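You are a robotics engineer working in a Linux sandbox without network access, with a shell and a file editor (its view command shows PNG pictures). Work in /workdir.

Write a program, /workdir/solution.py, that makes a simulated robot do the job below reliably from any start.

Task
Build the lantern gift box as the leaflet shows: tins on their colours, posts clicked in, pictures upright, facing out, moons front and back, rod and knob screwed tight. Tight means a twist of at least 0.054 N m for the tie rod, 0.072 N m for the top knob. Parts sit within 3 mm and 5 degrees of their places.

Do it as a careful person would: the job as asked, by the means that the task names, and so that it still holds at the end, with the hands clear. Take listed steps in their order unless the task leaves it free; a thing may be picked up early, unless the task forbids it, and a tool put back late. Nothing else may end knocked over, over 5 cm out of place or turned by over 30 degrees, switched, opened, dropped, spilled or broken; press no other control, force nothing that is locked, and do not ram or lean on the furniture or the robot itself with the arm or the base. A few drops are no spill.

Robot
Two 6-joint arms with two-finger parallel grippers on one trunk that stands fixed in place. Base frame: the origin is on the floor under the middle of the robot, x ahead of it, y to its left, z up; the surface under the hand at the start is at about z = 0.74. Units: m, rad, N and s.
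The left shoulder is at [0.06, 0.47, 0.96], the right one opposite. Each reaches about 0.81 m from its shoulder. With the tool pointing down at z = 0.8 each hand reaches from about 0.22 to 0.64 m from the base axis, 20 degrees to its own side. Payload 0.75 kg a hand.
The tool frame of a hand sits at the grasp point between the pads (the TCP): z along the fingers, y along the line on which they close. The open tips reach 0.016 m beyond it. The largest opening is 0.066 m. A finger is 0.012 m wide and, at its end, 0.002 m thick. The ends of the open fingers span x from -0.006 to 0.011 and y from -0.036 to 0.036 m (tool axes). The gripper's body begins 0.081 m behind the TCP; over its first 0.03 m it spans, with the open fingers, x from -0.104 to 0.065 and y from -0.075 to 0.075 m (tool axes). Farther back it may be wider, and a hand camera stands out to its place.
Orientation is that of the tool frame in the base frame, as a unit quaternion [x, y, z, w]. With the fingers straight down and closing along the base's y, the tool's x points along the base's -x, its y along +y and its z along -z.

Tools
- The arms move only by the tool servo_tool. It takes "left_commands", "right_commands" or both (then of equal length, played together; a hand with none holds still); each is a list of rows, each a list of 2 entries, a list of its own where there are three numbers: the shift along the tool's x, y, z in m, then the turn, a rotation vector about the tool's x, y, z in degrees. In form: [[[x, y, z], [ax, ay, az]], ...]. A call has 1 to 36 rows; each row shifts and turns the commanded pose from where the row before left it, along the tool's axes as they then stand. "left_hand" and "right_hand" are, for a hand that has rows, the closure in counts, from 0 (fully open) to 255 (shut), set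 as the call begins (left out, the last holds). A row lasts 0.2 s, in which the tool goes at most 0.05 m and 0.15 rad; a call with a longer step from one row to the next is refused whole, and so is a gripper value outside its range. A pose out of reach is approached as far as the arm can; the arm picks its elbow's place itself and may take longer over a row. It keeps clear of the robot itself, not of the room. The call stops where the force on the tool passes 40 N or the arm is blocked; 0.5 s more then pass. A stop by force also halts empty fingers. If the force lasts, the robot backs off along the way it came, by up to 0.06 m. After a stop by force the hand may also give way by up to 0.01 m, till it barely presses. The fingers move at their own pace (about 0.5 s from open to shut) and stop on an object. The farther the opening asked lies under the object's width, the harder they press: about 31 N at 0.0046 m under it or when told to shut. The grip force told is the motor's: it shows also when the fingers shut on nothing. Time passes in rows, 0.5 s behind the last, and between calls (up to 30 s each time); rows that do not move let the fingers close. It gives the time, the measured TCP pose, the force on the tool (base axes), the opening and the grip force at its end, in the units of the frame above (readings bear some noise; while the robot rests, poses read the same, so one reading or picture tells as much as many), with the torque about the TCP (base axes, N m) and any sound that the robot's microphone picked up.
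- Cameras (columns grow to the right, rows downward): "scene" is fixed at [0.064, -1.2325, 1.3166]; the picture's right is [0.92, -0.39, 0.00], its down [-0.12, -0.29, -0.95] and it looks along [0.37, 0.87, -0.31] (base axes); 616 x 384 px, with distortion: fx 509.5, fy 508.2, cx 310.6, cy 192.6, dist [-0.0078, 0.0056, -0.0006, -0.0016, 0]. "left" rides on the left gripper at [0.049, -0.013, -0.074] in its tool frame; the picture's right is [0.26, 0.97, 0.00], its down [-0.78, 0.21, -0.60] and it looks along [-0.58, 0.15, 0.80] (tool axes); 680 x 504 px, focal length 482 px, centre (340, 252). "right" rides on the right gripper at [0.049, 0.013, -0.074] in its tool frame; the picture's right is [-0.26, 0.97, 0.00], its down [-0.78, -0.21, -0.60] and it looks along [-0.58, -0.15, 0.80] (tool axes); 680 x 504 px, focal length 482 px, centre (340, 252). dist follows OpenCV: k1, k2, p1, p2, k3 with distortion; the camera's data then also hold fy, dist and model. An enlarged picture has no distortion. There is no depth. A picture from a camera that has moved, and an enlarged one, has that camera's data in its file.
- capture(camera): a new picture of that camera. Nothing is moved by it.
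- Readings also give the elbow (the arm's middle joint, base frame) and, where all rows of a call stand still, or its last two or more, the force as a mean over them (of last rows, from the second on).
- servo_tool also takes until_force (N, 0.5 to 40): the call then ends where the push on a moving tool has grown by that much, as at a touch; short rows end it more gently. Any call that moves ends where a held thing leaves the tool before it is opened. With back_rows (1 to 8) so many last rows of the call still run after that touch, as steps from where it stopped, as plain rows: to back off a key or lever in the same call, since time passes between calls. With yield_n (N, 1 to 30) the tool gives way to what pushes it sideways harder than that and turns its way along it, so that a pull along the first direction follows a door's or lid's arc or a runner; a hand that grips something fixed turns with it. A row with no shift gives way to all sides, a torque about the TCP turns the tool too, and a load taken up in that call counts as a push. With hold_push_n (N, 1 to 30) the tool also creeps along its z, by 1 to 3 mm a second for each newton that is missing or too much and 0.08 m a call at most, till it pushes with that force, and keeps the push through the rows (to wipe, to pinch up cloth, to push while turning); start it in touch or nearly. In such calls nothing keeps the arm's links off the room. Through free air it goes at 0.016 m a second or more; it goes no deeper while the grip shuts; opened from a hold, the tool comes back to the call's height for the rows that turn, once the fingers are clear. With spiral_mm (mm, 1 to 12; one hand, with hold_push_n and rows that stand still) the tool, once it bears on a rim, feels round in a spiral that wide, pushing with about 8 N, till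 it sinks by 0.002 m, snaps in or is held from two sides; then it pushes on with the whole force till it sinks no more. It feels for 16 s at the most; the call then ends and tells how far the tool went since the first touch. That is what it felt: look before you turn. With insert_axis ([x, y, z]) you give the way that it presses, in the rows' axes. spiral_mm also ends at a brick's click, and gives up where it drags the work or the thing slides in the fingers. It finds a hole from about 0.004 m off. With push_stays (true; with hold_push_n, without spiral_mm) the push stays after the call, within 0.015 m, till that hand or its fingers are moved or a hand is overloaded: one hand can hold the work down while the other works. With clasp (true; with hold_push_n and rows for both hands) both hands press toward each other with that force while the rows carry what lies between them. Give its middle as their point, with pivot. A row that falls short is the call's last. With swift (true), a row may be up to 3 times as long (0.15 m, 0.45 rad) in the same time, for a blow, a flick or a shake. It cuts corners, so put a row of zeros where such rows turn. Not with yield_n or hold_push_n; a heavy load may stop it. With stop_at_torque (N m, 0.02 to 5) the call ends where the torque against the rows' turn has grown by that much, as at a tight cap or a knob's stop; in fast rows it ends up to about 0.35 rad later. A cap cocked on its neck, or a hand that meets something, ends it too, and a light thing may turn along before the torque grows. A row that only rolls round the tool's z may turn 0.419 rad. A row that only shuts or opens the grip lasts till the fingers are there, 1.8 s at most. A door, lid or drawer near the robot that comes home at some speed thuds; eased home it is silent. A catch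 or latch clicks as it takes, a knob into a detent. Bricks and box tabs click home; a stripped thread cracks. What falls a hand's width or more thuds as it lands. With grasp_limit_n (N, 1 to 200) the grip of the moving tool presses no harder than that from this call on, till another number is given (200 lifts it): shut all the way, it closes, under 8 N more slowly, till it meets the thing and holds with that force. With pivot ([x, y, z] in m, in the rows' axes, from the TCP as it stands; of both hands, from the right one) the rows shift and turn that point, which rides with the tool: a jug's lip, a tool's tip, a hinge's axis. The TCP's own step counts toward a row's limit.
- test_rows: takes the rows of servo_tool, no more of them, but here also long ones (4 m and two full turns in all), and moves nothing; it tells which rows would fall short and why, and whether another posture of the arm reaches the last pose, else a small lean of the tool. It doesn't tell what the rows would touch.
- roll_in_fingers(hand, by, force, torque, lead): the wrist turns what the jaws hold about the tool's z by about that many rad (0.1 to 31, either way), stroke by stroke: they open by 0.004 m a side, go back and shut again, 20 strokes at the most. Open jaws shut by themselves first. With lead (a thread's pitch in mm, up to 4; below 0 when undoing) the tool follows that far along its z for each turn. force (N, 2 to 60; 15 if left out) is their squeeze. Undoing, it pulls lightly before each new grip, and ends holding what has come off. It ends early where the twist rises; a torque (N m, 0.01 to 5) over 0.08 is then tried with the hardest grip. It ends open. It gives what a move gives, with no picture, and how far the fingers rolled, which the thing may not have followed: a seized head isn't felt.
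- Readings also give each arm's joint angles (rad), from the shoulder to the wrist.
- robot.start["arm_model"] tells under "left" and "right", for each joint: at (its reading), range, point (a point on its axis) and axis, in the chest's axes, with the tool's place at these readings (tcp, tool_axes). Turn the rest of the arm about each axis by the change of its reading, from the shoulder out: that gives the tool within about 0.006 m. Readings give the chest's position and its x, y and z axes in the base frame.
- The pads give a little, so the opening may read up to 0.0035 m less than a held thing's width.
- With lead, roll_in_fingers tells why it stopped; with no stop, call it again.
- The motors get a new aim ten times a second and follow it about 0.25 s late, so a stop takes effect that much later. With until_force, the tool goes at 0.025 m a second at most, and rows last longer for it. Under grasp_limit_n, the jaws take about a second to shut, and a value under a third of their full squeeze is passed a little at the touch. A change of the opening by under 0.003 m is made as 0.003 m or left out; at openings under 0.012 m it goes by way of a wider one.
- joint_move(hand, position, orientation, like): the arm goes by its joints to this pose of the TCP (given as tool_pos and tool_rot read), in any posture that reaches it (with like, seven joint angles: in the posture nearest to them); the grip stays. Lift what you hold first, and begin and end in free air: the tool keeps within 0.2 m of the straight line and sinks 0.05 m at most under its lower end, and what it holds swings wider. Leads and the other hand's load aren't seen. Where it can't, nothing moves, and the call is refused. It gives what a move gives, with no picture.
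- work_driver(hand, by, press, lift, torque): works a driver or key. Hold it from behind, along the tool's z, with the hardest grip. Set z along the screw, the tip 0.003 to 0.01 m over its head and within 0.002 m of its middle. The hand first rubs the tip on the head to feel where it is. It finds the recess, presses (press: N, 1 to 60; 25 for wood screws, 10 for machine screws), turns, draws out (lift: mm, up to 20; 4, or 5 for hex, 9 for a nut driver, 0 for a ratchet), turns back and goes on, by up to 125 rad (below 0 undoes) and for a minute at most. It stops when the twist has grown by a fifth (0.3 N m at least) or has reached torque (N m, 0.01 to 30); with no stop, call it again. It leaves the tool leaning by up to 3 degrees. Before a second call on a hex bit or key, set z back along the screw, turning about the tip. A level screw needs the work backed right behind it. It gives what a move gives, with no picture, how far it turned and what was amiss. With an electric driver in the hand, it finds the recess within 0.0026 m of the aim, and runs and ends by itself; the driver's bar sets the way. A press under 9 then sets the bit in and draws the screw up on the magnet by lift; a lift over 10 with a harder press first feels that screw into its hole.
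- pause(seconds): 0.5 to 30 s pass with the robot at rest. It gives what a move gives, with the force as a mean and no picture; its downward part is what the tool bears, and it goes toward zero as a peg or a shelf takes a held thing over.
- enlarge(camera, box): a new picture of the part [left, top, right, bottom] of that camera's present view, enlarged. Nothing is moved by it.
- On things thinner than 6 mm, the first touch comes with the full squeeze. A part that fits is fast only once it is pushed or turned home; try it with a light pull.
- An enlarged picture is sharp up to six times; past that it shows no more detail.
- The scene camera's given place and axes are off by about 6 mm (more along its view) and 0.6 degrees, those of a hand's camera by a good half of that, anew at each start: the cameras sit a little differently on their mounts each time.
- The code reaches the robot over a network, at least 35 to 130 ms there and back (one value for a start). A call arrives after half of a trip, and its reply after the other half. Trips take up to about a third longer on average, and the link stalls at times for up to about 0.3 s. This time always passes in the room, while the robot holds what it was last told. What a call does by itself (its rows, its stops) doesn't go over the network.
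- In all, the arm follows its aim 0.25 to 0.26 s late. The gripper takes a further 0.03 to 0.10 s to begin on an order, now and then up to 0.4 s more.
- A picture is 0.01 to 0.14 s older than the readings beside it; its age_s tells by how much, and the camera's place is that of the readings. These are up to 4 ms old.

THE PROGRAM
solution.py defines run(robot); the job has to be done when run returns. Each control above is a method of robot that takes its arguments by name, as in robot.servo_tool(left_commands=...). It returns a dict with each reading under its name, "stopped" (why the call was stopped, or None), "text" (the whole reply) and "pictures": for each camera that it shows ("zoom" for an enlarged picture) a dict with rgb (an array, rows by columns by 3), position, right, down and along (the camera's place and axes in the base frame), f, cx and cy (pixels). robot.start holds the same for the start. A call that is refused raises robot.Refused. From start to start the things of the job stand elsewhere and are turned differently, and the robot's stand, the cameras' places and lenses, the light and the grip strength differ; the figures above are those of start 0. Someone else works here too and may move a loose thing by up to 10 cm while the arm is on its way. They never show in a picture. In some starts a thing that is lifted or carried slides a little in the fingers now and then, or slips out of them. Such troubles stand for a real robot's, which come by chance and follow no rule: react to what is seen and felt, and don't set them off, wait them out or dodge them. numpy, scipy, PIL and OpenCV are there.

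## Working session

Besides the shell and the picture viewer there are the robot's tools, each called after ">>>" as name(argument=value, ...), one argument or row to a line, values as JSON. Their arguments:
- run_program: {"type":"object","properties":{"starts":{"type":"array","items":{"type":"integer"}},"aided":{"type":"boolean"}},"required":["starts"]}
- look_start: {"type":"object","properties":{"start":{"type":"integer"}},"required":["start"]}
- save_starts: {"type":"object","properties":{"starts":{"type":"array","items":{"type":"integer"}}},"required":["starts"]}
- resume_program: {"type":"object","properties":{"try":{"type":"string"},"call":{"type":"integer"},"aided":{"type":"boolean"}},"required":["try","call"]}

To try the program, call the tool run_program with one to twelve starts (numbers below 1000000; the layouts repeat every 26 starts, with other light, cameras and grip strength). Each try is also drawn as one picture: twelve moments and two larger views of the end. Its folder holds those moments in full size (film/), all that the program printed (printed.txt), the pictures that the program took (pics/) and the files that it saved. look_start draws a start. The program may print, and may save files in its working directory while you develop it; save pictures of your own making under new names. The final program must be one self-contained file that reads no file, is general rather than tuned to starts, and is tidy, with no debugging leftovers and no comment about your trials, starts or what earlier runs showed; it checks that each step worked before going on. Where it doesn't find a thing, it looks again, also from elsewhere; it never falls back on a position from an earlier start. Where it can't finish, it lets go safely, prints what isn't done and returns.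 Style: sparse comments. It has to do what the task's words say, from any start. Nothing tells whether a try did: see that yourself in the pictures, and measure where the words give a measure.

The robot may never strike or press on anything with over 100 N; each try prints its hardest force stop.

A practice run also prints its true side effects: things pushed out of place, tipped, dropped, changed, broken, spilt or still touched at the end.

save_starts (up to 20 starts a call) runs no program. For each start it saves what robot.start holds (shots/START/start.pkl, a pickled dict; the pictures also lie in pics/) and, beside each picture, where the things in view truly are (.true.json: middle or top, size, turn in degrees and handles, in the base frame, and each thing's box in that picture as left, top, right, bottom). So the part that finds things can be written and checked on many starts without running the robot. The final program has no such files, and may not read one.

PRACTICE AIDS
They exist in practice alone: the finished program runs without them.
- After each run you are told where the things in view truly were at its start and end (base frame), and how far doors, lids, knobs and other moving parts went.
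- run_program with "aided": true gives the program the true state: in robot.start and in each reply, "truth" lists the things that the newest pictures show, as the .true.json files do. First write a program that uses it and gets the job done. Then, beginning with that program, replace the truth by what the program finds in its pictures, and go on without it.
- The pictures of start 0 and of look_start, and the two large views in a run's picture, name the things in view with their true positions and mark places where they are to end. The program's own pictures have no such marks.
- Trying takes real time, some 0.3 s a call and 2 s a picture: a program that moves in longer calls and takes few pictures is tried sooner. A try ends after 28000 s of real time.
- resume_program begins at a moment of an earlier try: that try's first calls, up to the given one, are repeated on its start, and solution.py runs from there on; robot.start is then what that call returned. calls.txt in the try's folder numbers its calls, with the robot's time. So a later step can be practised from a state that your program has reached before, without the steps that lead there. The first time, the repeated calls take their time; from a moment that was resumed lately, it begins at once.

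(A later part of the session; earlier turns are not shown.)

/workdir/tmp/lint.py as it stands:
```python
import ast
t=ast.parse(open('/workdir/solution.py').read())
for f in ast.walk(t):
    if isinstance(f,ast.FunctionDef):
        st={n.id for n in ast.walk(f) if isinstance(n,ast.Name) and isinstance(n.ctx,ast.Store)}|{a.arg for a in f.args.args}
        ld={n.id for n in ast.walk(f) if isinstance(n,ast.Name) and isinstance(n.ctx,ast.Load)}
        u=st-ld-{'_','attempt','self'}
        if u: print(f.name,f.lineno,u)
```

>>> run_program(
  starts=[151,152,153,154,155,156,157,158,159,160,161,162],
  aided=true,
)

```text
start 151: the program ran to its end; ended at 2494 s after 947 calls; force stops 0; side effects: none; picture: runs/078_start151/film.png
truly, at the start (base frame, m): lantern base middle [0.534, -0.019, 0.76], turned 15.0 degrees; tea tin middle [0.443, 0.227, 0.799], turned -93.0 degrees; tea tin middle [0.45, 0.363, 0.799], turned -93.0 degrees; tea tin middle [0.439, 0.159, 0.799], turned -93.0 degrees; tea tin middle [0.446, 0.295, 0.799], turned -93.0 degrees; moon panel middle [0.603, 0.32, 0.815], turned -93.0 degrees; blossom panel middle [0.595, 0.185, 0.815], turned -93.0 degrees; moon panel middle [0.666, 0.317, 0.815], turned -93.0 degrees; blossom panel middle [0.658, 0.181, 0.815], turned -93.0 degrees; large roof middle [0.64, -0.245, 0.775], turned -90.0 degrees; small roof middle [0.428, -0.222, 0.766], turned -124.0 degrees; corner post middle [0.522, 0.309, 0.825], turned -93.0 degrees; corner post middle [0.519, 0.257, 0.825], turned -93.0 degrees; corner post middle [0.516, 0.205, 0.825], turned -93.0 degrees; corner post middle [0.514, 0.153, 0.825], turned -93.0 degrees; tie rod middle [0.525, 0.361, 0.852], turned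 -93.0 degrees
truly, at the end (base frame, m): lantern base middle [0.285, 0.0, 0.76], turned -4.0 degrees; moon panel middle [0.28, -0.065, 0.836], turned -4.0 degrees; blossom panel middle [0.351, -0.004, 0.836], turned 86.0 degrees; moon panel middle [0.29, 0.067, 0.836], turned 176.0 degrees; blossom panel middle [0.22, 0.006, 0.836], turned -94.0 degrees; large roof middle [0.4, -0.1, 0.836], turned 14.0 degrees; small roof middle [0.428, -0.222, 0.766], turned -124.0 degrees; corner post middle [0.215, -0.061, 0.83], turned 86.0 degrees; corner post middle [0.224, 0.071, 0.83], turned -94.0 degrees; corner post middle [0.356, 0.061, 0.83], turned -94.0 degrees; tie rod middle [0.285, 0.0, 0.879], turned -79.0 degrees; top knob middle [0.464, -0.363, 0.756], turned -55.0 degrees; lantern parts stand middle [0.536, 0.241, 0.753], turned -78.0 degrees
the large roof capped

start 152: the program ran to its end; ended at 1756 s after 889 calls; force stops 0; side effects: none; picture: runs/078_start152/film.png
truly, at the start (base frame, m): lantern base middle [0.572, -0.053, 0.76], turned -93.0 degrees; tea tin middle [0.472, 0.164, 0.799], turned -90.0 degrees; tea tin middle [0.473, 0.3, 0.799], turned -90.0 degrees; tea tin middle [0.471, 0.096, 0.799], turned -90.0 degrees; tea tin middle [0.472, 0.232, 0.799], turned -90.0 degrees; moon panel middle [0.628, 0.265, 0.815], turned -90.0 degrees; blossom panel middle [0.627, 0.129, 0.815], turned -90.0 degrees; moon panel middle [0.69, 0.265, 0.815], turned -90.0 degrees; blossom panel middle [0.69, 0.129, 0.815], turned -90.0 degrees; large roof middle [0.622, -0.364, 0.775], turned -12.0 degrees; small roof middle [0.431, -0.3, 0.766], turned -97.0 degrees; corner post middle [0.548, 0.25, 0.825], turned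 -90.0 degrees; corner post middle [0.547, 0.198, 0.825], turned -90.0 degrees; corner post middle [0.547, 0.146, 0.825], turned -90.0 degrees; corner post middle [0.546, 0.094, 0.825], turned -90.0 degrees; tie rod middle [0.548, 0.302, 0.852], turned -90.0 degrees
truly, at the end (base frame, m): lantern base middle [0.277, 0.009, 0.76], turned -90.0 degrees; blossom panel middle [0.278, -0.057, 0.836], turned 0.0 degrees; moon panel middle [0.21, 0.008, 0.836], turned -90.0 degrees; large roof middle [0.277, 0.009, 0.92], turned 91.0 degrees; small roof middle [0.278, 0.008, 0.959], turned -179.0 degrees; corner post middle [0.211, -0.058, 0.83], turned 90.0 degrees; corner post middle [0.343, -0.057, 0.83], turned -89.0 degrees; corner post middle [0.21, 0.074, 0.83], turned -89.0 degrees; tie rod middle [0.277, 0.009, 0.879], turned -75.0 degrees; top knob middle [0.346, -0.104, 0.758], turned -12.0 degrees; roof board middle [0.575, -0.295, 0.747], turned -90.0 degrees; orange t-shirt middle [0.471, 0.668, 0.776], its own corners (two of the hem, then the upper outer ends) [[0.475, 0.589, 0.745], [0.467, 0.661, 0.745], [0.569, 0.717, 0.745], [0.394, 0.613, 0.745]], the middle of its top edge [0.493, 0.752, 0.749], 20% lying open; lantern parts stand middle [0.538, 0.204, 0.753], turned -78.0 degrees
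the top knob no way to take the knob

start 153: the program ran to its end; ended at 973 s after 267 calls; force stops 0; side effects: none; picture: runs/078_start153/film.png
truly, at the start (base frame, m): lantern base middle [0.627, -0.129, 0.76], turned 173.0 degrees; tea tin middle [0.455, 0.126, 0.799], turned -90.0 degrees; tea tin middle [0.455, 0.262, 0.799], turned -90.0 degrees; tea tin middle [0.455, 0.058, 0.799], turned -90.0 degrees; tea tin middle [0.455, 0.194, 0.799], turned -90.0 degrees; moon panel middle [0.61, 0.228, 0.815], turned -90.0 degrees; blossom panel middle [0.61, 0.092, 0.815], turned -90.0 degrees; moon panel middle [0.673, 0.228, 0.815], turned -90.0 degrees; blossom panel middle [0.673, 0.092, 0.815], turned -90.0 degrees; large roof middle [0.64, -0.345, 0.775], turned -90.0 degrees; small roof middle [0.47, -0.303, 0.766], turned -90.0 degrees; corner post middle [0.53, 0.212, 0.825], turned -90.0 degrees; corner post middle [0.53, 0.16, 0.825], turned -90.0 degrees; corner post middle [0.53, 0.108, 0.825], turned -90.0 degrees; corner post middle [0.53, 0.056, 0.825], turned -90.0 degrees; tie rod middle [0.53, 0.264, 0.852], turned -90.0 degrees
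truly, at the end (base frame, m): lantern base middle [0.284, 0.002, 0.76], turned 179.0 degrees; tea tin middle [0.742, -0.179, 0.76], turned 155.0 degrees; tea tin middle [0.255, 0.032, 0.8], turned -90.0 degrees; tea tin middle [0.455, 0.058, 0.799], turned -90.0 degrees; tea tin middle [0.455, 0.194, 0.799], turned -90.0 degrees; moon panel middle [0.61, 0.228, 0.815], turned -90.0 degrees; blossom panel middle [0.61, 0.092, 0.815], turned -90.0 degrees; moon panel middle [0.673, 0.228, 0.815], turned -90.0 degrees; blossom panel middle [0.673, 0.092, 0.815], turned -90.0 degrees; large roof middle [0.64, -0.345, 0.775], turned -90.0 degrees; small roof middle [0.47, -0.303, 0.766], turned -90.0 degrees; corner post middle [0.53, 0.212, 0.825], turned -90.0 degrees; corner post middle [0.53, 0.16, 0.825], turned -90.0 degrees; corner post middle [0.53, 0.108, 0.825], turned -90.0 degrees; corner post middle [0.53, 0.056, 0.825], turned -90.0 degrees; tie rod middle [0.53, 0.264, 0.852], turned -90.0 degrees
the green tin no way to take the tin

start 154: the program ran to its end; ended at 2014 s after 891 calls; force stops 0; side effects: none; picture: runs/078_start154/film.png
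truly, at the start (base frame, m): lantern base middle [0.518, -0.015, 0.76], turned -179.0 degrees; tea tin middle [0.457, 0.209, 0.799], turned -84.0 degrees; tea tin middle [0.443, 0.345, 0.799], turned -84.0 degrees; tea tin middle [0.464, 0.142, 0.799], turned -84.0 degrees; tea tin middle [0.45, 0.277, 0.799], turned -84.0 degrees; moon panel middle [0.601, 0.327, 0.815], turned -84.0 degrees; blossom panel middle [0.615, 0.191, 0.815], turned -84.0 degrees; moon panel middle [0.663, 0.333, 0.815], turned -84.0 degrees; blossom panel middle [0.677, 0.198, 0.815], turned -84.0 degrees; large roof middle [0.627, -0.274, 0.775], turned -95.0 degrees; small roof middle [0.438, -0.197, 0.766], turned -141.0 degrees; corner post middle [0.523, 0.303, 0.825], turned -84.0 degrees; corner post middle [0.528, 0.251, 0.825], turned -84.0 degrees; corner post middle [0.534, 0.199, 0.825], turned -84.0 degrees; corner post middle [0.539, 0.147, 0.825], turned -84.0 degrees; tie rod middle [0.518, 0.354, 0.852], turned -84.0 degrees
truly, at the end (base frame, m): lantern base middle [0.275, 0.001, 0.76], turned 180.0 degrees; tea tin middle [0.305, 0.03, 0.8], turned -90.0 degrees; tea tin middle [0.247, 0.03, 0.8], turned -91.0 degrees; tea tin middle [0.247, -0.028, 0.8], turned -45.0 degrees; tea tin middle [0.304, -0.028, 0.8], turned -134.0 degrees; moon panel middle [0.275, -0.064, 0.836], turned 0.0 degrees; blossom panel middle [0.341, 0.001, 0.836], turned 90.0 degrees; moon panel middle [0.276, 0.068, 0.836], turned 180.0 degrees; blossom panel middle [0.209, 0.002, 0.836], turned -90.0 degrees; large roof middle [0.273, -0.22, 0.766], turned -92.0 degrees; small roof middle [0.458, -0.183, 0.766], turned -128.0 degrees; corner post middle [0.209, -0.064, 0.83],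 turned 90.0 degrees; corner post middle [0.341, -0.065, 0.83], turned -90.0 degrees; corner post middle [0.21, 0.068, 0.83], turned -90.0 degrees; corner post middle [0.342, 0.067, 0.83], turned -90.0 degrees; tie rod middle [0.275, 0.001, 0.879], turned -75.0 degrees
the large roof the large roof isn't where it was

start 155: the program ran to its end; ended at 2372 s after 908 calls; force stops 0; side effects: none; picture: runs/078_start155/film.png
truly, at the start (base frame, m): lantern base middle [0.621, -0.116, 0.76], turned -13.0 degrees; tea tin middle [0.456, 0.126, 0.799], turned -89.0 degrees; tea tin middle [0.454, 0.262, 0.799], turned -89.0 degrees; tea tin middle [0.456, 0.058, 0.799], turned -89.0 degrees; tea tin middle [0.455, 0.194, 0.799], turned -89.0 degrees; moon panel middle [0.61, 0.23, 0.815], turned -89.0 degrees; blossom panel middle [0.611, 0.094, 0.815], turned -89.0 degrees; moon panel middle [0.672, 0.231, 0.815], turned -89.0 degrees; blossom panel middle [0.674, 0.095, 0.815], turned -89.0 degrees; large roof middle [0.64, -0.345, 0.775], turned -90.0 degrees; small roof middle [0.43, -0.325, 0.766], turned 100.0 degrees; corner post middle [0.53, 0.213, 0.825], turned -89.0 degrees; corner post middle [0.53, 0.161, 0.825], turned -89.0 degrees; corner post middle [0.531, 0.109, 0.825], turned -89.0 degrees; corner post middle [0.531, 0.057, 0.825], turned -89.0 degrees; tie rod middle [0.529, 0.265, 0.852], turned -89.0 degrees
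truly, at the end (base frame, m): lantern base middle [0.285, 0.004, 0.76], turned 0.0 degrees; moon panel middle [0.285, -0.062, 0.836], turned 0.0 degrees; blossom panel middle [0.351, 0.004, 0.836], turned 90.0 degrees; moon panel middle [0.286, 0.071, 0.836], turned 180.0 degrees; blossom panel middle [0.219, 0.005, 0.836], turned -91.0 degrees; large roof middle [0.424, -0.077, 0.833], turned -30.0 degrees; small roof middle [0.43, -0.325, 0.766], turned 100.0 degrees; corner post middle [0.219, -0.061, 0.83], turned 89.0 degrees; corner post middle [0.351, -0.062, 0.83], turned -90.0 degrees; corner post middle [0.22, 0.071, 0.83], turned -91.0 degrees; corner post middle [0.352, 0.07, 0.83], turned 179.0 degrees; tie rod middle [0.285, 0.004, 0.879], turned -61.0 degrees; top knob middle [0.486, -0.487, 0.754], turned 110.0 degrees; orange t-shirt middle [0.471, 0.618, 0.776], its own corners (two of the hem, then the upper outer ends) [[0.475, 0.539, 0.745], [0.467, 0.611, 0.745], [0.569, 0.667, 0.745], [0.394, 0.563, 0.745]], the middle of its top edge [0.493, 0.702, 0.749], 20% lying open; garment tub middle [0.48, 0.615, 0.782], turned 0.0 degrees; roof board middle [0.575, -0.345, 0.747], turned -90.0 degrees
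the large roof capped

start 156: the program ran to its end; ended at 3095 s after 990 calls; force stops 0; side effects: none; picture: runs/078_start156/film.png
truly, at the start (base frame, m): lantern base middle [0.548, -0.011, 0.76], turned -102.0 degrees; tea tin middle [0.447, 0.213, 0.799], turned -90.0 degrees; tea tin middle [0.447, 0.349, 0.799], turned -90.0 degrees; tea tin middle [0.447, 0.145, 0.799], turned -90.0 degrees; tea tin middle [0.447, 0.281, 0.799], turned -90.0 degrees; moon panel middle [0.602, 0.316, 0.815], turned -90.0 degrees; blossom panel middle [0.602, 0.18, 0.815], turned -90.0 degrees; moon panel middle [0.665, 0.316, 0.815], turned -90.0 degrees; blossom panel middle [0.665, 0.18, 0.815], turned -90.0 degrees; large roof middle [0.635, -0.305, 0.775], turned -91.0 degrees; small roof middle [0.428, -0.205, 0.766], turned 127.0 degrees; corner post middle [0.522, 0.3, 0.825], turned -90.0 degrees; corner post middle [0.522, 0.248, 0.825], turned -90.0 degrees; corner post middle [0.522, 0.196, 0.825], turned -90.0 degrees; corner post middle [0.522, 0.144, 0.825], turned -90.0 degrees; tie rod middle [0.522, 0.352, 0.852], turned -90.0 degrees
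truly, at the end (base frame, m): lantern base middle [0.278, 0.001, 0.76], turned -91.0 degrees; blossom panel middle [0.278, -0.064, 0.836], turned -1.0 degrees; moon panel middle [0.212, 0.002, 0.836], turned -91.0 degrees; blossom panel middle [0.279, 0.067, 0.836], turned 179.0 degrees; large roof middle [0.371, -0.171, 0.794], turned 111.0 degrees; small roof middle [0.429, -0.207, 0.766], turned 128.0 degrees; corner post middle [0.212, -0.064, 0.83], turned 90.0 degrees; corner post middle [0.344, -0.065, 0.83], turned 90.0 degrees; corner post middle [0.213, 0.068, 0.83], turned -90.0 degrees; corner post middle [0.345, 0.067, 0.83], turned -90.0 degrees; tie rod middle [0.278, 0.001, 0.879], turned -76.0 degrees; top knob middle [0.475, -0.315, 0.767], turned -90.0 degrees; lantern parts stand middle [0.54, 0.241, 0.753], turned -82.0 degrees
the large roof capped

start 157: the program ran to its end; ended at 2216 s after 995 calls; force stops 0; side effects: none; picture: runs/078_start157/film.png
truly, at the start (base frame, m): lantern base middle [0.52, -0.028, 0.76], turned -99.0 degrees; tea tin middle [0.462, 0.219, 0.799], turned -88.0 degrees; tea tin middle [0.457, 0.355, 0.799], turned -88.0 degrees; tea tin middle [0.465, 0.151, 0.799], turned -88.0 degrees; tea tin middle [0.46, 0.287, 0.799], turned -88.0 degrees; moon panel middle [0.613, 0.327, 0.815], turned -88.0 degrees; blossom panel middle [0.619, 0.192, 0.815], turned -88.0 degrees; moon panel middle [0.676, 0.33, 0.815], turned -88.0 degrees; blossom panel middle [0.681, 0.194, 0.815], turned -88.0 degrees; large roof middle [0.624, -0.258, 0.775], turned -91.0 degrees; small roof middle [0.454, -0.204, 0.766], turned -7.0 degrees; corner post middle [0.534, 0.308, 0.825], turned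 -88.0 degrees; corner post middle [0.536, 0.256, 0.825], turned -88.0 degrees; corner post middle [0.538, 0.204, 0.825], turned -88.0 degrees; corner post middle [0.54, 0.152, 0.825], turned -88.0 degrees; tie rod middle [0.532, 0.36, 0.852], turned -88.0 degrees
truly, at the end (base frame, m): lantern base middle [0.281, 0.002, 0.76], turned -92.0 degrees; tea tin middle [0.252, 0.032, 0.8], turned -92.0 degrees; tea tin middle [0.251, -0.027, 0.8], turned -92.0 degrees; tea tin middle [0.309, -0.027, 0.8], turned 179.0 degrees; tea tin middle [0.311, 0.03, 0.8], turned -91.0 degrees; moon panel middle [0.347, 0.001, 0.836], turned 89.0 degrees; blossom panel middle [0.279, -0.063, 0.836], turned -2.0 degrees; moon panel middle [0.215, 0.004, 0.836], turned -92.0 degrees; blossom panel middle [0.282, 0.069, 0.836], turned 178.0 degrees; large roof middle [0.339, -0.296, 0.766], turned -100.0 degrees; small roof middle [0.474, -0.225, 0.766], turned -2.0 degrees; corner post middle [0.213, -0.062, 0.83], turned 89.0 degrees; corner post middle [0.345, -0.066, 0.83], turned 89.0 degrees; corner post middle [0.217, 0.07, 0.83], turned -92.0 degrees; corner post middle [0.349, 0.066, 0.83], turned -92.0 degrees; tie rod middle [0.281, 0.002, 0.879], turned -77.0 degrees
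the large roof the large roof isn't where it was

start 158: the program ran to its end; ended at 2879 s after 1067 calls; force stops 0; side effects: lb tin1 was dropped, not set down; lb roof0 was dropped, not set down; picture: runs/078_start158/film.png
truly, at the start (base frame, m): lantern base middle [0.49, -0.017, 0.76], turned 10.0 degrees; tea tin middle [0.464, 0.228, 0.799], turned -85.0 degrees; tea tin middle [0.452, 0.364, 0.799], turned -85.0 degrees; tea tin middle [0.471, 0.161, 0.799], turned -85.0 degrees; tea tin middle [0.458, 0.296, 0.799], turned -85.0 degrees; moon panel middle [0.609, 0.345, 0.815], turned -85.0 degrees; blossom panel middle [0.622, 0.209, 0.815], turned -85.0 degrees; moon panel middle [0.672, 0.351, 0.815], turned -85.0 degrees; blossom panel middle [0.684, 0.215, 0.815], turned -85.0 degrees; large roof middle [0.64, -0.245, 0.775], turned -90.0 degrees; small roof middle [0.448, -0.253, 0.766], turned 6.0 degrees; corner post middle [0.531, 0.321, 0.825], turned -85.0 degrees; corner post middle [0.536, 0.269, 0.825], turned -85.0 degrees; corner post middle [0.541, 0.218, 0.825], turned -85.0 degrees; corner post middle [0.546, 0.166, 0.825], turned -85.0 degrees; tie rod middle [0.526, 0.373, 0.852], turned -85.0 degrees
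truly, at the end (base frame, m): lantern base middle [0.276, 0.001, 0.76], turned 2.0 degrees; tea tin middle [0.247, 0.029, 0.8], turned -131.0 degrees; moon panel middle [0.278, -0.064, 0.836], turned 2.0 degrees; blossom panel middle [0.342, 0.003, 0.836], turned 92.0 degrees; moon panel middle [0.274, 0.068, 0.836], turned -178.0 degrees; blossom panel middle [0.211, -0.001, 0.836], turned -88.0 degrees; large roof middle [0.356, -0.129, 0.834], turned -159.0 degrees; small roof middle [0.455, -0.266, 0.767], turned 23.0 degrees; corner post middle [0.212, -0.067, 0.83], turned 93.0 degrees; corner post middle [0.208, 0.065, 0.83], turned -87.0 degrees; corner post middle [0.34, 0.069, 0.83], turned -88.0 degrees; tie rod middle [0.276, 0.001, 0.879], turned -73.0 degrees; top knob middle [0.473, -0.374, 0.754], turned 82.0 degrees; lantern parts stand middle [0.549, 0.272, 0.753], turned -78.0 degrees
the large roof capped

start 159: the program ran to its end; ended at 340 s after 149 calls; force stops 0; side effects: none; picture: runs/078_start159/film.png
truly, at the start (base frame, m): lantern base middle [0.481, -0.016, 0.76], turned 88.0 degrees; tea tin middle [0.452, 0.211, 0.799], turned -90.0 degrees; tea tin middle [0.453, 0.347, 0.799], turned -90.0 degrees; tea tin middle [0.452, 0.143, 0.799], turned -90.0 degrees; tea tin middle [0.452, 0.279, 0.799], turned -90.0 degrees; moon panel middle [0.608, 0.312, 0.815], turned -90.0 degrees; blossom panel middle [0.607, 0.176, 0.815], turned -90.0 degrees; moon panel middle [0.67, 0.312, 0.815], turned -90.0 degrees; blossom panel middle [0.67, 0.176, 0.815], turned -90.0 degrees; large roof middle [0.63, -0.24, 0.775], turned -89.0 degrees; small roof middle [0.459, -0.202, 0.766], turned -89.0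 degrees; corner post middle [0.527, 0.297, 0.825], turned -90.0 degrees; corner post middle [0.527, 0.245, 0.825], turned -90.0 degrees; corner post middle [0.527, 0.193, 0.825], turned -90.0 degrees; corner post middle [0.527, 0.141, 0.825], turned -90.0 degrees; tie rod middle [0.528, 0.349, 0.852], turned -90.0 degrees
truly, at the end (base frame, m): lantern base middle [0.29, 0.001, 0.76], turned 90.0 degrees; tea tin middle [0.625, 0.06, 0.76], turned 41.0 degrees; tea tin middle [0.319, 0.03, 0.8], turned -94.0 degrees; tea tin middle [0.452, 0.143, 0.799], turned -90.0 degrees; tea tin middle [0.452, 0.279, 0.799], turned -90.0 degrees; moon panel middle [0.608, 0.312, 0.815], turned -90.0 degrees; blossom panel middle [0.607, 0.176, 0.815], turned -90.0 degrees; moon panel middle [0.67, 0.312, 0.815], turned -90.0 degrees; blossom panel middle [0.67, 0.176, 0.815], turned -90.0 degrees; large roof middle [0.63, -0.24, 0.775], turned -89.0 degrees; small roof middle [0.459, -0.202, 0.766], turned -89.0 degrees; corner post middle [0.527, 0.297, 0.825], turned -90.0 degrees; corner post middle [0.527, 0.245, 0.825], turned -90.0 degrees; corner post middle [0.527, 0.193, 0.825], turned -90.0 degrees; corner post middle [0.527, 0.141, 0.825], turned -90.0 degrees; tie rod middle [0.528, 0.349, 0.852], turned -90.0 degrees
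the green tin no way to take the tin

start 160: the program ran to its end; ended at 3002 s after 1005 calls; force stops 0; side effects: none; picture: runs/078_start160/film.png
truly, at the start (base frame, m): lantern base middle [0.49, -0.005, 0.76], turned -169.0 degrees; tea tin middle [0.445, 0.22, 0.799], turned -87.0 degrees; tea tin middle [0.438, 0.355, 0.799], turned -87.0 degrees; tea tin middle [0.449, 0.152, 0.799], turned -87.0 degrees; tea tin middle [0.442, 0.287, 0.799], turned -87.0 degrees; moon panel middle [0.594, 0.33, 0.815], turned -87.0 degrees; blossom panel middle [0.602, 0.195, 0.815], turned -87.0 degrees; moon panel middle [0.657, 0.334, 0.815], turned -87.0 degrees; blossom panel middle [0.665, 0.198, 0.815], turned -87.0 degrees; large roof middle [0.632, -0.247, 0.775], turned -91.0 degrees; small roof middle [0.444, -0.188, 0.766], turned -79.0 degrees; corner post middle [0.515, 0.31, 0.825], turned -87.0 degrees; corner post middle [0.518, 0.258, 0.825], turned -87.0 degrees; corner post middle [0.521, 0.206, 0.825], turned -87.0 degrees; corner post middle [0.524, 0.154, 0.825], turned -87.0 degrees; tie rod middle [0.512, 0.362, 0.852], turned -87.0 degrees
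truly, at the end (base frame, m): lantern base middle [0.282, 0.0, 0.76], turned 177.0 degrees; moon panel middle [0.279, -0.066, 0.836], turned -3.0 degrees; blossom panel middle [0.348, -0.002, 0.836], turned 87.0 degrees; moon panel middle [0.285, 0.066, 0.836], turned 177.0 degrees; blossom panel middle [0.217, 0.003, 0.836], turned -93.0 degrees; large roof middle [0.432, -0.141, 0.78], turned 36.0 degrees; small roof middle [0.445, -0.206, 0.767], turned -78.0 degrees; corner post middle [0.214, -0.063, 0.83], turned 88.0 degrees; corner post middle [0.345, -0.069, 0.83], turned -92.0 degrees; corner post middle [0.219, 0.069, 0.83], turned -93.0 degrees; corner post middle [0.351, 0.063, 0.83], turned -92.0 degrees; tie rod middle [0.282, 0.0, 0.879], turned -78.0 degrees; top knob middle [0.483, -0.394, 0.754], turned -133.0 degrees; lantern parts stand middle [0.542, 0.25, 0.753], turned -80.0 degrees
the large roof capped

start 161: the program ran to its end; ended at 2084 s after 905 calls; force stops 0; side effects: none; picture: runs/078_start161/film.png
truly, at the start (base frame, m): lantern base middle [0.53, 0.003, 0.76], turned -87.0 degrees; tea tin middle [0.443, 0.215, 0.799], turned -89.0 degrees; tea tin middle [0.441, 0.351, 0.799], turned -89.0 degrees; tea tin middle [0.444, 0.147, 0.799], turned -89.0 degrees; tea tin middle [0.442, 0.283, 0.799], turned -89.0 degrees; moon panel middle [0.597, 0.319, 0.815], turned -89.0 degrees; blossom panel middle [0.599, 0.183, 0.815], turned -89.0 degrees; moon panel middle [0.659, 0.32, 0.815], turned -89.0 degrees; blossom panel middle [0.661, 0.184, 0.815], turned -89.0 degrees; large roof middle [0.629, -0.247, 0.775], turned -89.0 degrees; small roof middle [0.446, -0.189, 0.766], turned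 146.0 degrees; corner post middle [0.517, 0.302, 0.825], turned -89.0 degrees; corner post middle [0.518, 0.25, 0.825], turned -89.0 degrees; corner post middle [0.518, 0.198, 0.825], turned -89.0 degrees; corner post middle [0.519, 0.146, 0.825], turned -89.0 degrees; tie rod middle [0.516, 0.354, 0.852], turned -89.0 degrees
truly, at the end (base frame, m): lantern base middle [0.281, 0.0, 0.76], turned -91.0 degrees; tea tin middle [0.252, -0.029, 0.8], turned -150.0 degrees; tea tin middle [0.31, -0.03, 0.8], turned -136.0 degrees; tea tin middle [0.31, 0.028, 0.8], turned -91.0 degrees; moon panel middle [0.347, -0.001, 0.836], turned 89.0 degrees; blossom panel middle [0.28, -0.066, 0.836], turned -1.0 degrees; moon panel middle [0.215, 0.001, 0.836], turned -90.0 degrees; blossom panel middle [0.282, 0.065, 0.836], turned 179.0 degrees; large roof middle [0.525, -0.012, 0.766], turned -169.0 degrees; small roof middle [0.446, -0.189, 0.766], turned 146.0 degrees; corner post middle [0.214, -0.066, 0.83], turned 90.0 degrees; corner post middle [0.346, -0.067, 0.83], turned 89.0 degrees; corner post middle [0.215, 0.066, 0.83], turned -92.0 degrees; corner post middle [0.347, 0.065, 0.83], turned -90.0 degrees; tie rod middle [0.281, 0.0, 0.879], turned -76.0 degrees; top knob middle [0.444, -0.333, 0.763], turned -115.0 degrees
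the large roof no way to take the large roof

start 162: the program ran to its end; ended at 1753 s after 911 calls; force stops 0; side effects: none; picture: runs/078_start162/film.png
truly, at the start (base frame, m): lantern base middle [0.529, -0.109, 0.76], turned -172.0 degrees; tea tin middle [0.462, 0.115, 0.799], turned -87.0 degrees; tea tin middle [0.456, 0.251, 0.799], turned -87.0 degrees; tea tin middle [0.465, 0.048, 0.799], turned -87.0 degrees; tea tin middle [0.459, 0.183, 0.799], turned -87.0 degrees; moon panel middle [0.612, 0.224, 0.815], turned -87.0 degrees; blossom panel middle [0.618, 0.089, 0.815], turned -87.0 degrees; moon panel middle [0.675, 0.227, 0.815], turned -87.0 degrees; blossom panel middle [0.681, 0.091, 0.815], turned -87.0 degrees; large roof middle [0.64, -0.345, 0.775], turned -90.0 degrees; small roof middle [0.438, -0.314, 0.766], turned 117.0 degrees; corner post middle [0.533, 0.205, 0.825], turned -87.0 degrees; corner post middle [0.535, 0.153, 0.825], turned -87.0 degrees; corner post middle [0.538, 0.101, 0.825], turned -87.0 degrees; corner post middle [0.54, 0.049, 0.825], turned -87.0 degrees; tie rod middle [0.531, 0.257, 0.852], turned -87.0 degrees
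truly, at the end (base frame, m): lantern base middle [0.28, 0.002, 0.76], turned -180.0 degrees; moon panel middle [0.281, -0.064, 0.836], turned 0.0 degrees; blossom panel middle [0.214, 0.002, 0.836], turned -90.0 degrees; large roof middle [0.28, 0.002, 0.92], turned 0.0 degrees; small roof middle [0.28, 0.002, 0.959], turned -180.0 degrees; corner post middle [0.215, -0.064, 0.83], turned 91.0 degrees; corner post middle [0.347, -0.063, 0.83], turned -89.0 degrees; corner post middle [0.214, 0.068, 0.83], turned -180.0 degrees; tie rod middle [0.28, 0.002, 0.879], turned -60.0 degrees; top knob middle [0.315, -0.116, 0.758], turned -23.0 degrees; orange t-shirt middle [0.471, 0.618, 0.776], its own corners (two of the hem, then the upper outer ends) [[0.475, 0.539, 0.745], [0.467, 0.611, 0.745], [0.569, 0.667, 0.745], [0.394, 0.563, 0.745]], the middle of its top edge [0.493, 0.702, 0.749], 20% lying open; garment tub middle [0.48, 0.615, 0.782], turned 0.0 degrees; roof board middle [0.575, -0.345, 0.747], turned -90.0 degrees
the top knob no way to take the knob
```

```bash
cd /workdir; cp tmp/final_a.py solution.py; python tmp/lint.py; wc solution.py; cmp solution.py tmp/final_a.py && echo same; ls runs | tail -3
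```

```text
  2769  18320 144086 solution.py
same
078_start160
078_start161
078_start162
```

```bash
cd /workdir; diff -ru tmp/src_076 src | head -120; for s in 151 155 156 158 160; do echo == $s; grep -E "OUTCOME|RETRY" runs/078_start$s/log.txt | cut -c1-170 | tail -6; done
```

```text
diff -ru tmp/src_076/f_find.py src/f_find.py
--- tmp/src_076/f_find.py	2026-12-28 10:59:20.731379952 +0000
+++ src/f_find.py	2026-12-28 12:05:18.067129544 +0000
@@ -348,7 +348,7 @@
         raise Trouble("a roof is nowhere to be seen")
 
     def roof_poses(self, views, roof, scene, region, floor):
-        """Sets of poses from which to fit a roof: level on the tray or, if it has fallen, either way up or perched on the box."""
+        """Sets of poses from which to fit a roof: level on the tray or, if it has fallen, either way up, leaning or perched on the box."""
         core = frame(roof.shape.core)
 
         def near(point, R):
@@ -357,6 +357,9 @@
 
         def tilted(*angles):
             return Rotation.from_euler("ZYZ", list(itertools.product(*angles)), True).as_matrix()
+
+        def resting(R):
+            return floor + 0.003 - ((roof.shape.skin - roof.shape.core) @ R[2]).min()
         if floor == BOX_TOP:
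             yield [near(np.r_[self.base.place[:2] + 0.075 * unit(R[:2, 2]), floor], R) for R in tilted(range(0, 360, 30), (14, 48), (0, 30, 60))]
             return
@@ -366,9 +369,13 @@
             starts, (x, y, _) = [roof.T], roof.place
             if roof.origin is not None:
                 starts += [shifted(roof.T, -EZ * sink * MM) for sink in (TRAY_TOP / 2, TRAY_TOP)]
-                starts += [near((x, y, floor + 0.003 - ((roof.shape.skin - roof.shape.core) @ R[2]).min()), R)
-                           for R in [*tilted(range(0, 360, 20), (147, 163), [0]), *tilted(range(0, 90, 18), [180], [0])]]
+                starts += [near((x, y, resting(R)), R) for R in [*tilted(range(0, 360, 20), (147, 163), [0]), *tilted(range(0, 90, 18), [180], [0])]]
             yield starts
+        if roof.origin is not None:
+            stances = [frame(EZ * resting(R), R) @ inv(core) for R in tilted(range(0, 360, 15), (25, 42, 60, 120), (0, 30, 60))]
+            for T in self.candidates(views, roof, scene, stances, region, 0.012, 2, floor):
+                turns = [frame(R=rot(np.array(turn) * 10 * DEG)) for turn in itertools.product((0, -1, 1), repeat=3)]
+                yield [near(apply(T, roof.shape.core), (T @ A)[:3, :3]) for A in turns]
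 
     def find_knob(self):
         knob = self.knob
diff -ru tmp/src_076/g_job.py src/g_job.py
--- tmp/src_076/g_job.py	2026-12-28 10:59:20.731440532 +0000
+++ src/g_job.py	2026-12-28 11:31:58.678520593 +0000
@@ -808,21 +808,22 @@
         self.release(arm, roof, opening, (depth - foot + 30) * MM)
 
     def stand_knob(self, arm):
-        """Takes the lying knob with the hand tilted one way, and stands it on the table with the hand tilted the other."""
+        """Like turn_up, for the lying knob, which the fingers may also take aslant."""
         knob = self.knob
         middle, axis = apply(knob.T, KNOB_MIDDLE), knob.T[:3, 2]
         side = unit(np.cross(EZ, axis))
         R = np.c_[np.cross(side, axis), side, axis]
         knob.T = frame(middle - R @ KNOB_MIDDLE, R)
 
-        def grip(tilt, roll):
-            R = aim(0, tilt * DEG, roll)
+        def grip(tilt, roll, skew=0):
+            R = rot(EX * skew * DEG) @ aim(0, tilt * DEG, roll)
             return frame(KNOB_MIDDLE - 0.009 * R[:, 2], R)
         spots = [level(0.31, arm.sign * y, TABLE, yaw * DEG) for y in (0.27, 0.35) for yaw in range(0, 360, 30)]
         options = [(0, G, spot) for G in (grip(52, 0), grip(40, np.pi)) for spot in spots]
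         lying = [level(0.35, arm.sign * 0.3, TABLE + 0.0144, arm.sign * yaw * DEG) @ frame(R=rot(EY * np.pi / 2)) @ frame(-KNOB_MIDDLE)
                  for yaw in (45, 0, -60, -120)]
-        options += [(110 + tilt, grip(tilt, roll), place) for tilt in (90, 125) for roll in (0, np.pi) for place in lying]
+        options += [(200 + abs(tilt - 90) + 3 * abs(skew), grip(tilt, roll, skew), place) for tilt in (35, 45, 55, 70, 90, 110, 125, 135, 145)
+                    for roll in (0, np.pi) for skew in (0, -20, 20, -40, 40) for place in lying]
         knob.grip = None
         self.put_down(arm, knob, self.take(arm, knob, options, 0.056, (0.05, 0.04))[1])
 
== 151
[783] RETRY a roof is nowhere to be seen ['recover:2793', 'find_part:3020', 'find_part:1712', 'find_roofs:1838']
[821] RETRY a roof is nowhere to be seen ['recover:2793', 'find_part:3020', 'find_part:1712', 'find_roofs:1838']
[858] RETRY a roof is nowhere to be seen ['recover:2793', 'find_part:3020', 'find_part:1712', 'find_roofs:1838']
[895] RETRY a roof is nowhere to be seen ['recover:2793', 'find_part:3020', 'find_part:1712', 'find_roofs:1838']
[932] RETRY a roof is nowhere to be seen ['recover:2793', 'find_part:3020', 'find_part:1712', 'find_roofs:1838']
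[942] OUTCOME the large roof capped
== 155
[739] RETRY a roof is nowhere to be seen ['recover:2793', 'find_part:3020', 'find_part:1712', 'find_roofs:1838']
[773] RETRY a roof is nowhere to be seen ['recover:2793', 'find_part:3020', 'find_part:1712', 'find_roofs:1838']
[806] RETRY a roof is nowhere to be seen ['recover:2793', 'find_part:3020', 'find_part:1712', 'find_roofs:1838']
[839] RETRY a roof is nowhere to be seen ['recover:2793', 'find_part:3020', 'find_part:1712', 'find_roofs:1838']
[872] RETRY a roof is nowhere to be seen ['recover:2793', 'find_part:3020', 'find_part:1712', 'find_roofs:1838']
[903] OUTCOME the large roof capped
== 156
[825] RETRY a roof is nowhere to be seen ['recover:2793', 'find_part:3020', 'find_part:1712', 'find_roofs:1838']
[862] RETRY a roof is nowhere to be seen ['recover:2793', 'find_part:3020', 'find_part:1712', 'find_roofs:1838']
[899] RETRY a roof is nowhere to be seen ['recover:2793', 'find_part:3020', 'find_part:1712', 'find_roofs:1838']
[936] RETRY a roof is nowhere to be seen ['recover:2793', 'find_part:3020', 'find_part:1712', 'find_roofs:1838']
[973] RETRY a roof is nowhere to be seen ['recover:2793', 'find_part:3020', 'find_part:1712', 'find_roofs:1838']
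[985] OUTCOME the large roof capped
== 158
[930] RETRY a roof is nowhere to be seen ['recover:2793', 'find_part:3020', 'find_part:1712', 'find_roofs:1838']
[963] RETRY a roof is nowhere to be seen ['recover:2793', 'find_part:3020', 'find_part:1712', 'find_roofs:1838']
[996] RETRY a roof is nowhere to be seen ['recover:2793', 'find_part:3020', 'find_part:1712', 'find_roofs:1838']
[1029] RETRY a roof is nowhere to be seen ['recover:2793', 'find_part:3020', 'find_part:1712', 'find_roofs:1838']
[1062] RETRY a roof is nowhere to be seen ['recover:2793', 'find_part:3020', 'find_part:1712', 'find_roofs:1838']
[1062] OUTCOME the large roof capped
== 160
[840] RETRY a roof is nowhere to be seen ['recover:2793', 'find_part:3020', 'find_part:1712', 'find_roofs:1838']
[877] RETRY a roof is nowhere to be seen ['recover:2793', 'find_part:3020', 'find_part:1712', 'find_roofs:1838']
[914] RETRY a roof is nowhere to be seen ['recover:2793', 'find_part:3020', 'find_part:1712', 'find_roofs:1838']
[951] RETRY a roof is nowhere to be seen ['recover:2793', 'find_part:3020', 'find_part:1712', 'find_roofs:1838']
[988] RETRY a roof is nowhere to be seen ['recover:2793', 'find_part:3020', 'find_part:1712', 'find_roofs:1838']
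[1000] OUTCOME the large roof capped
```

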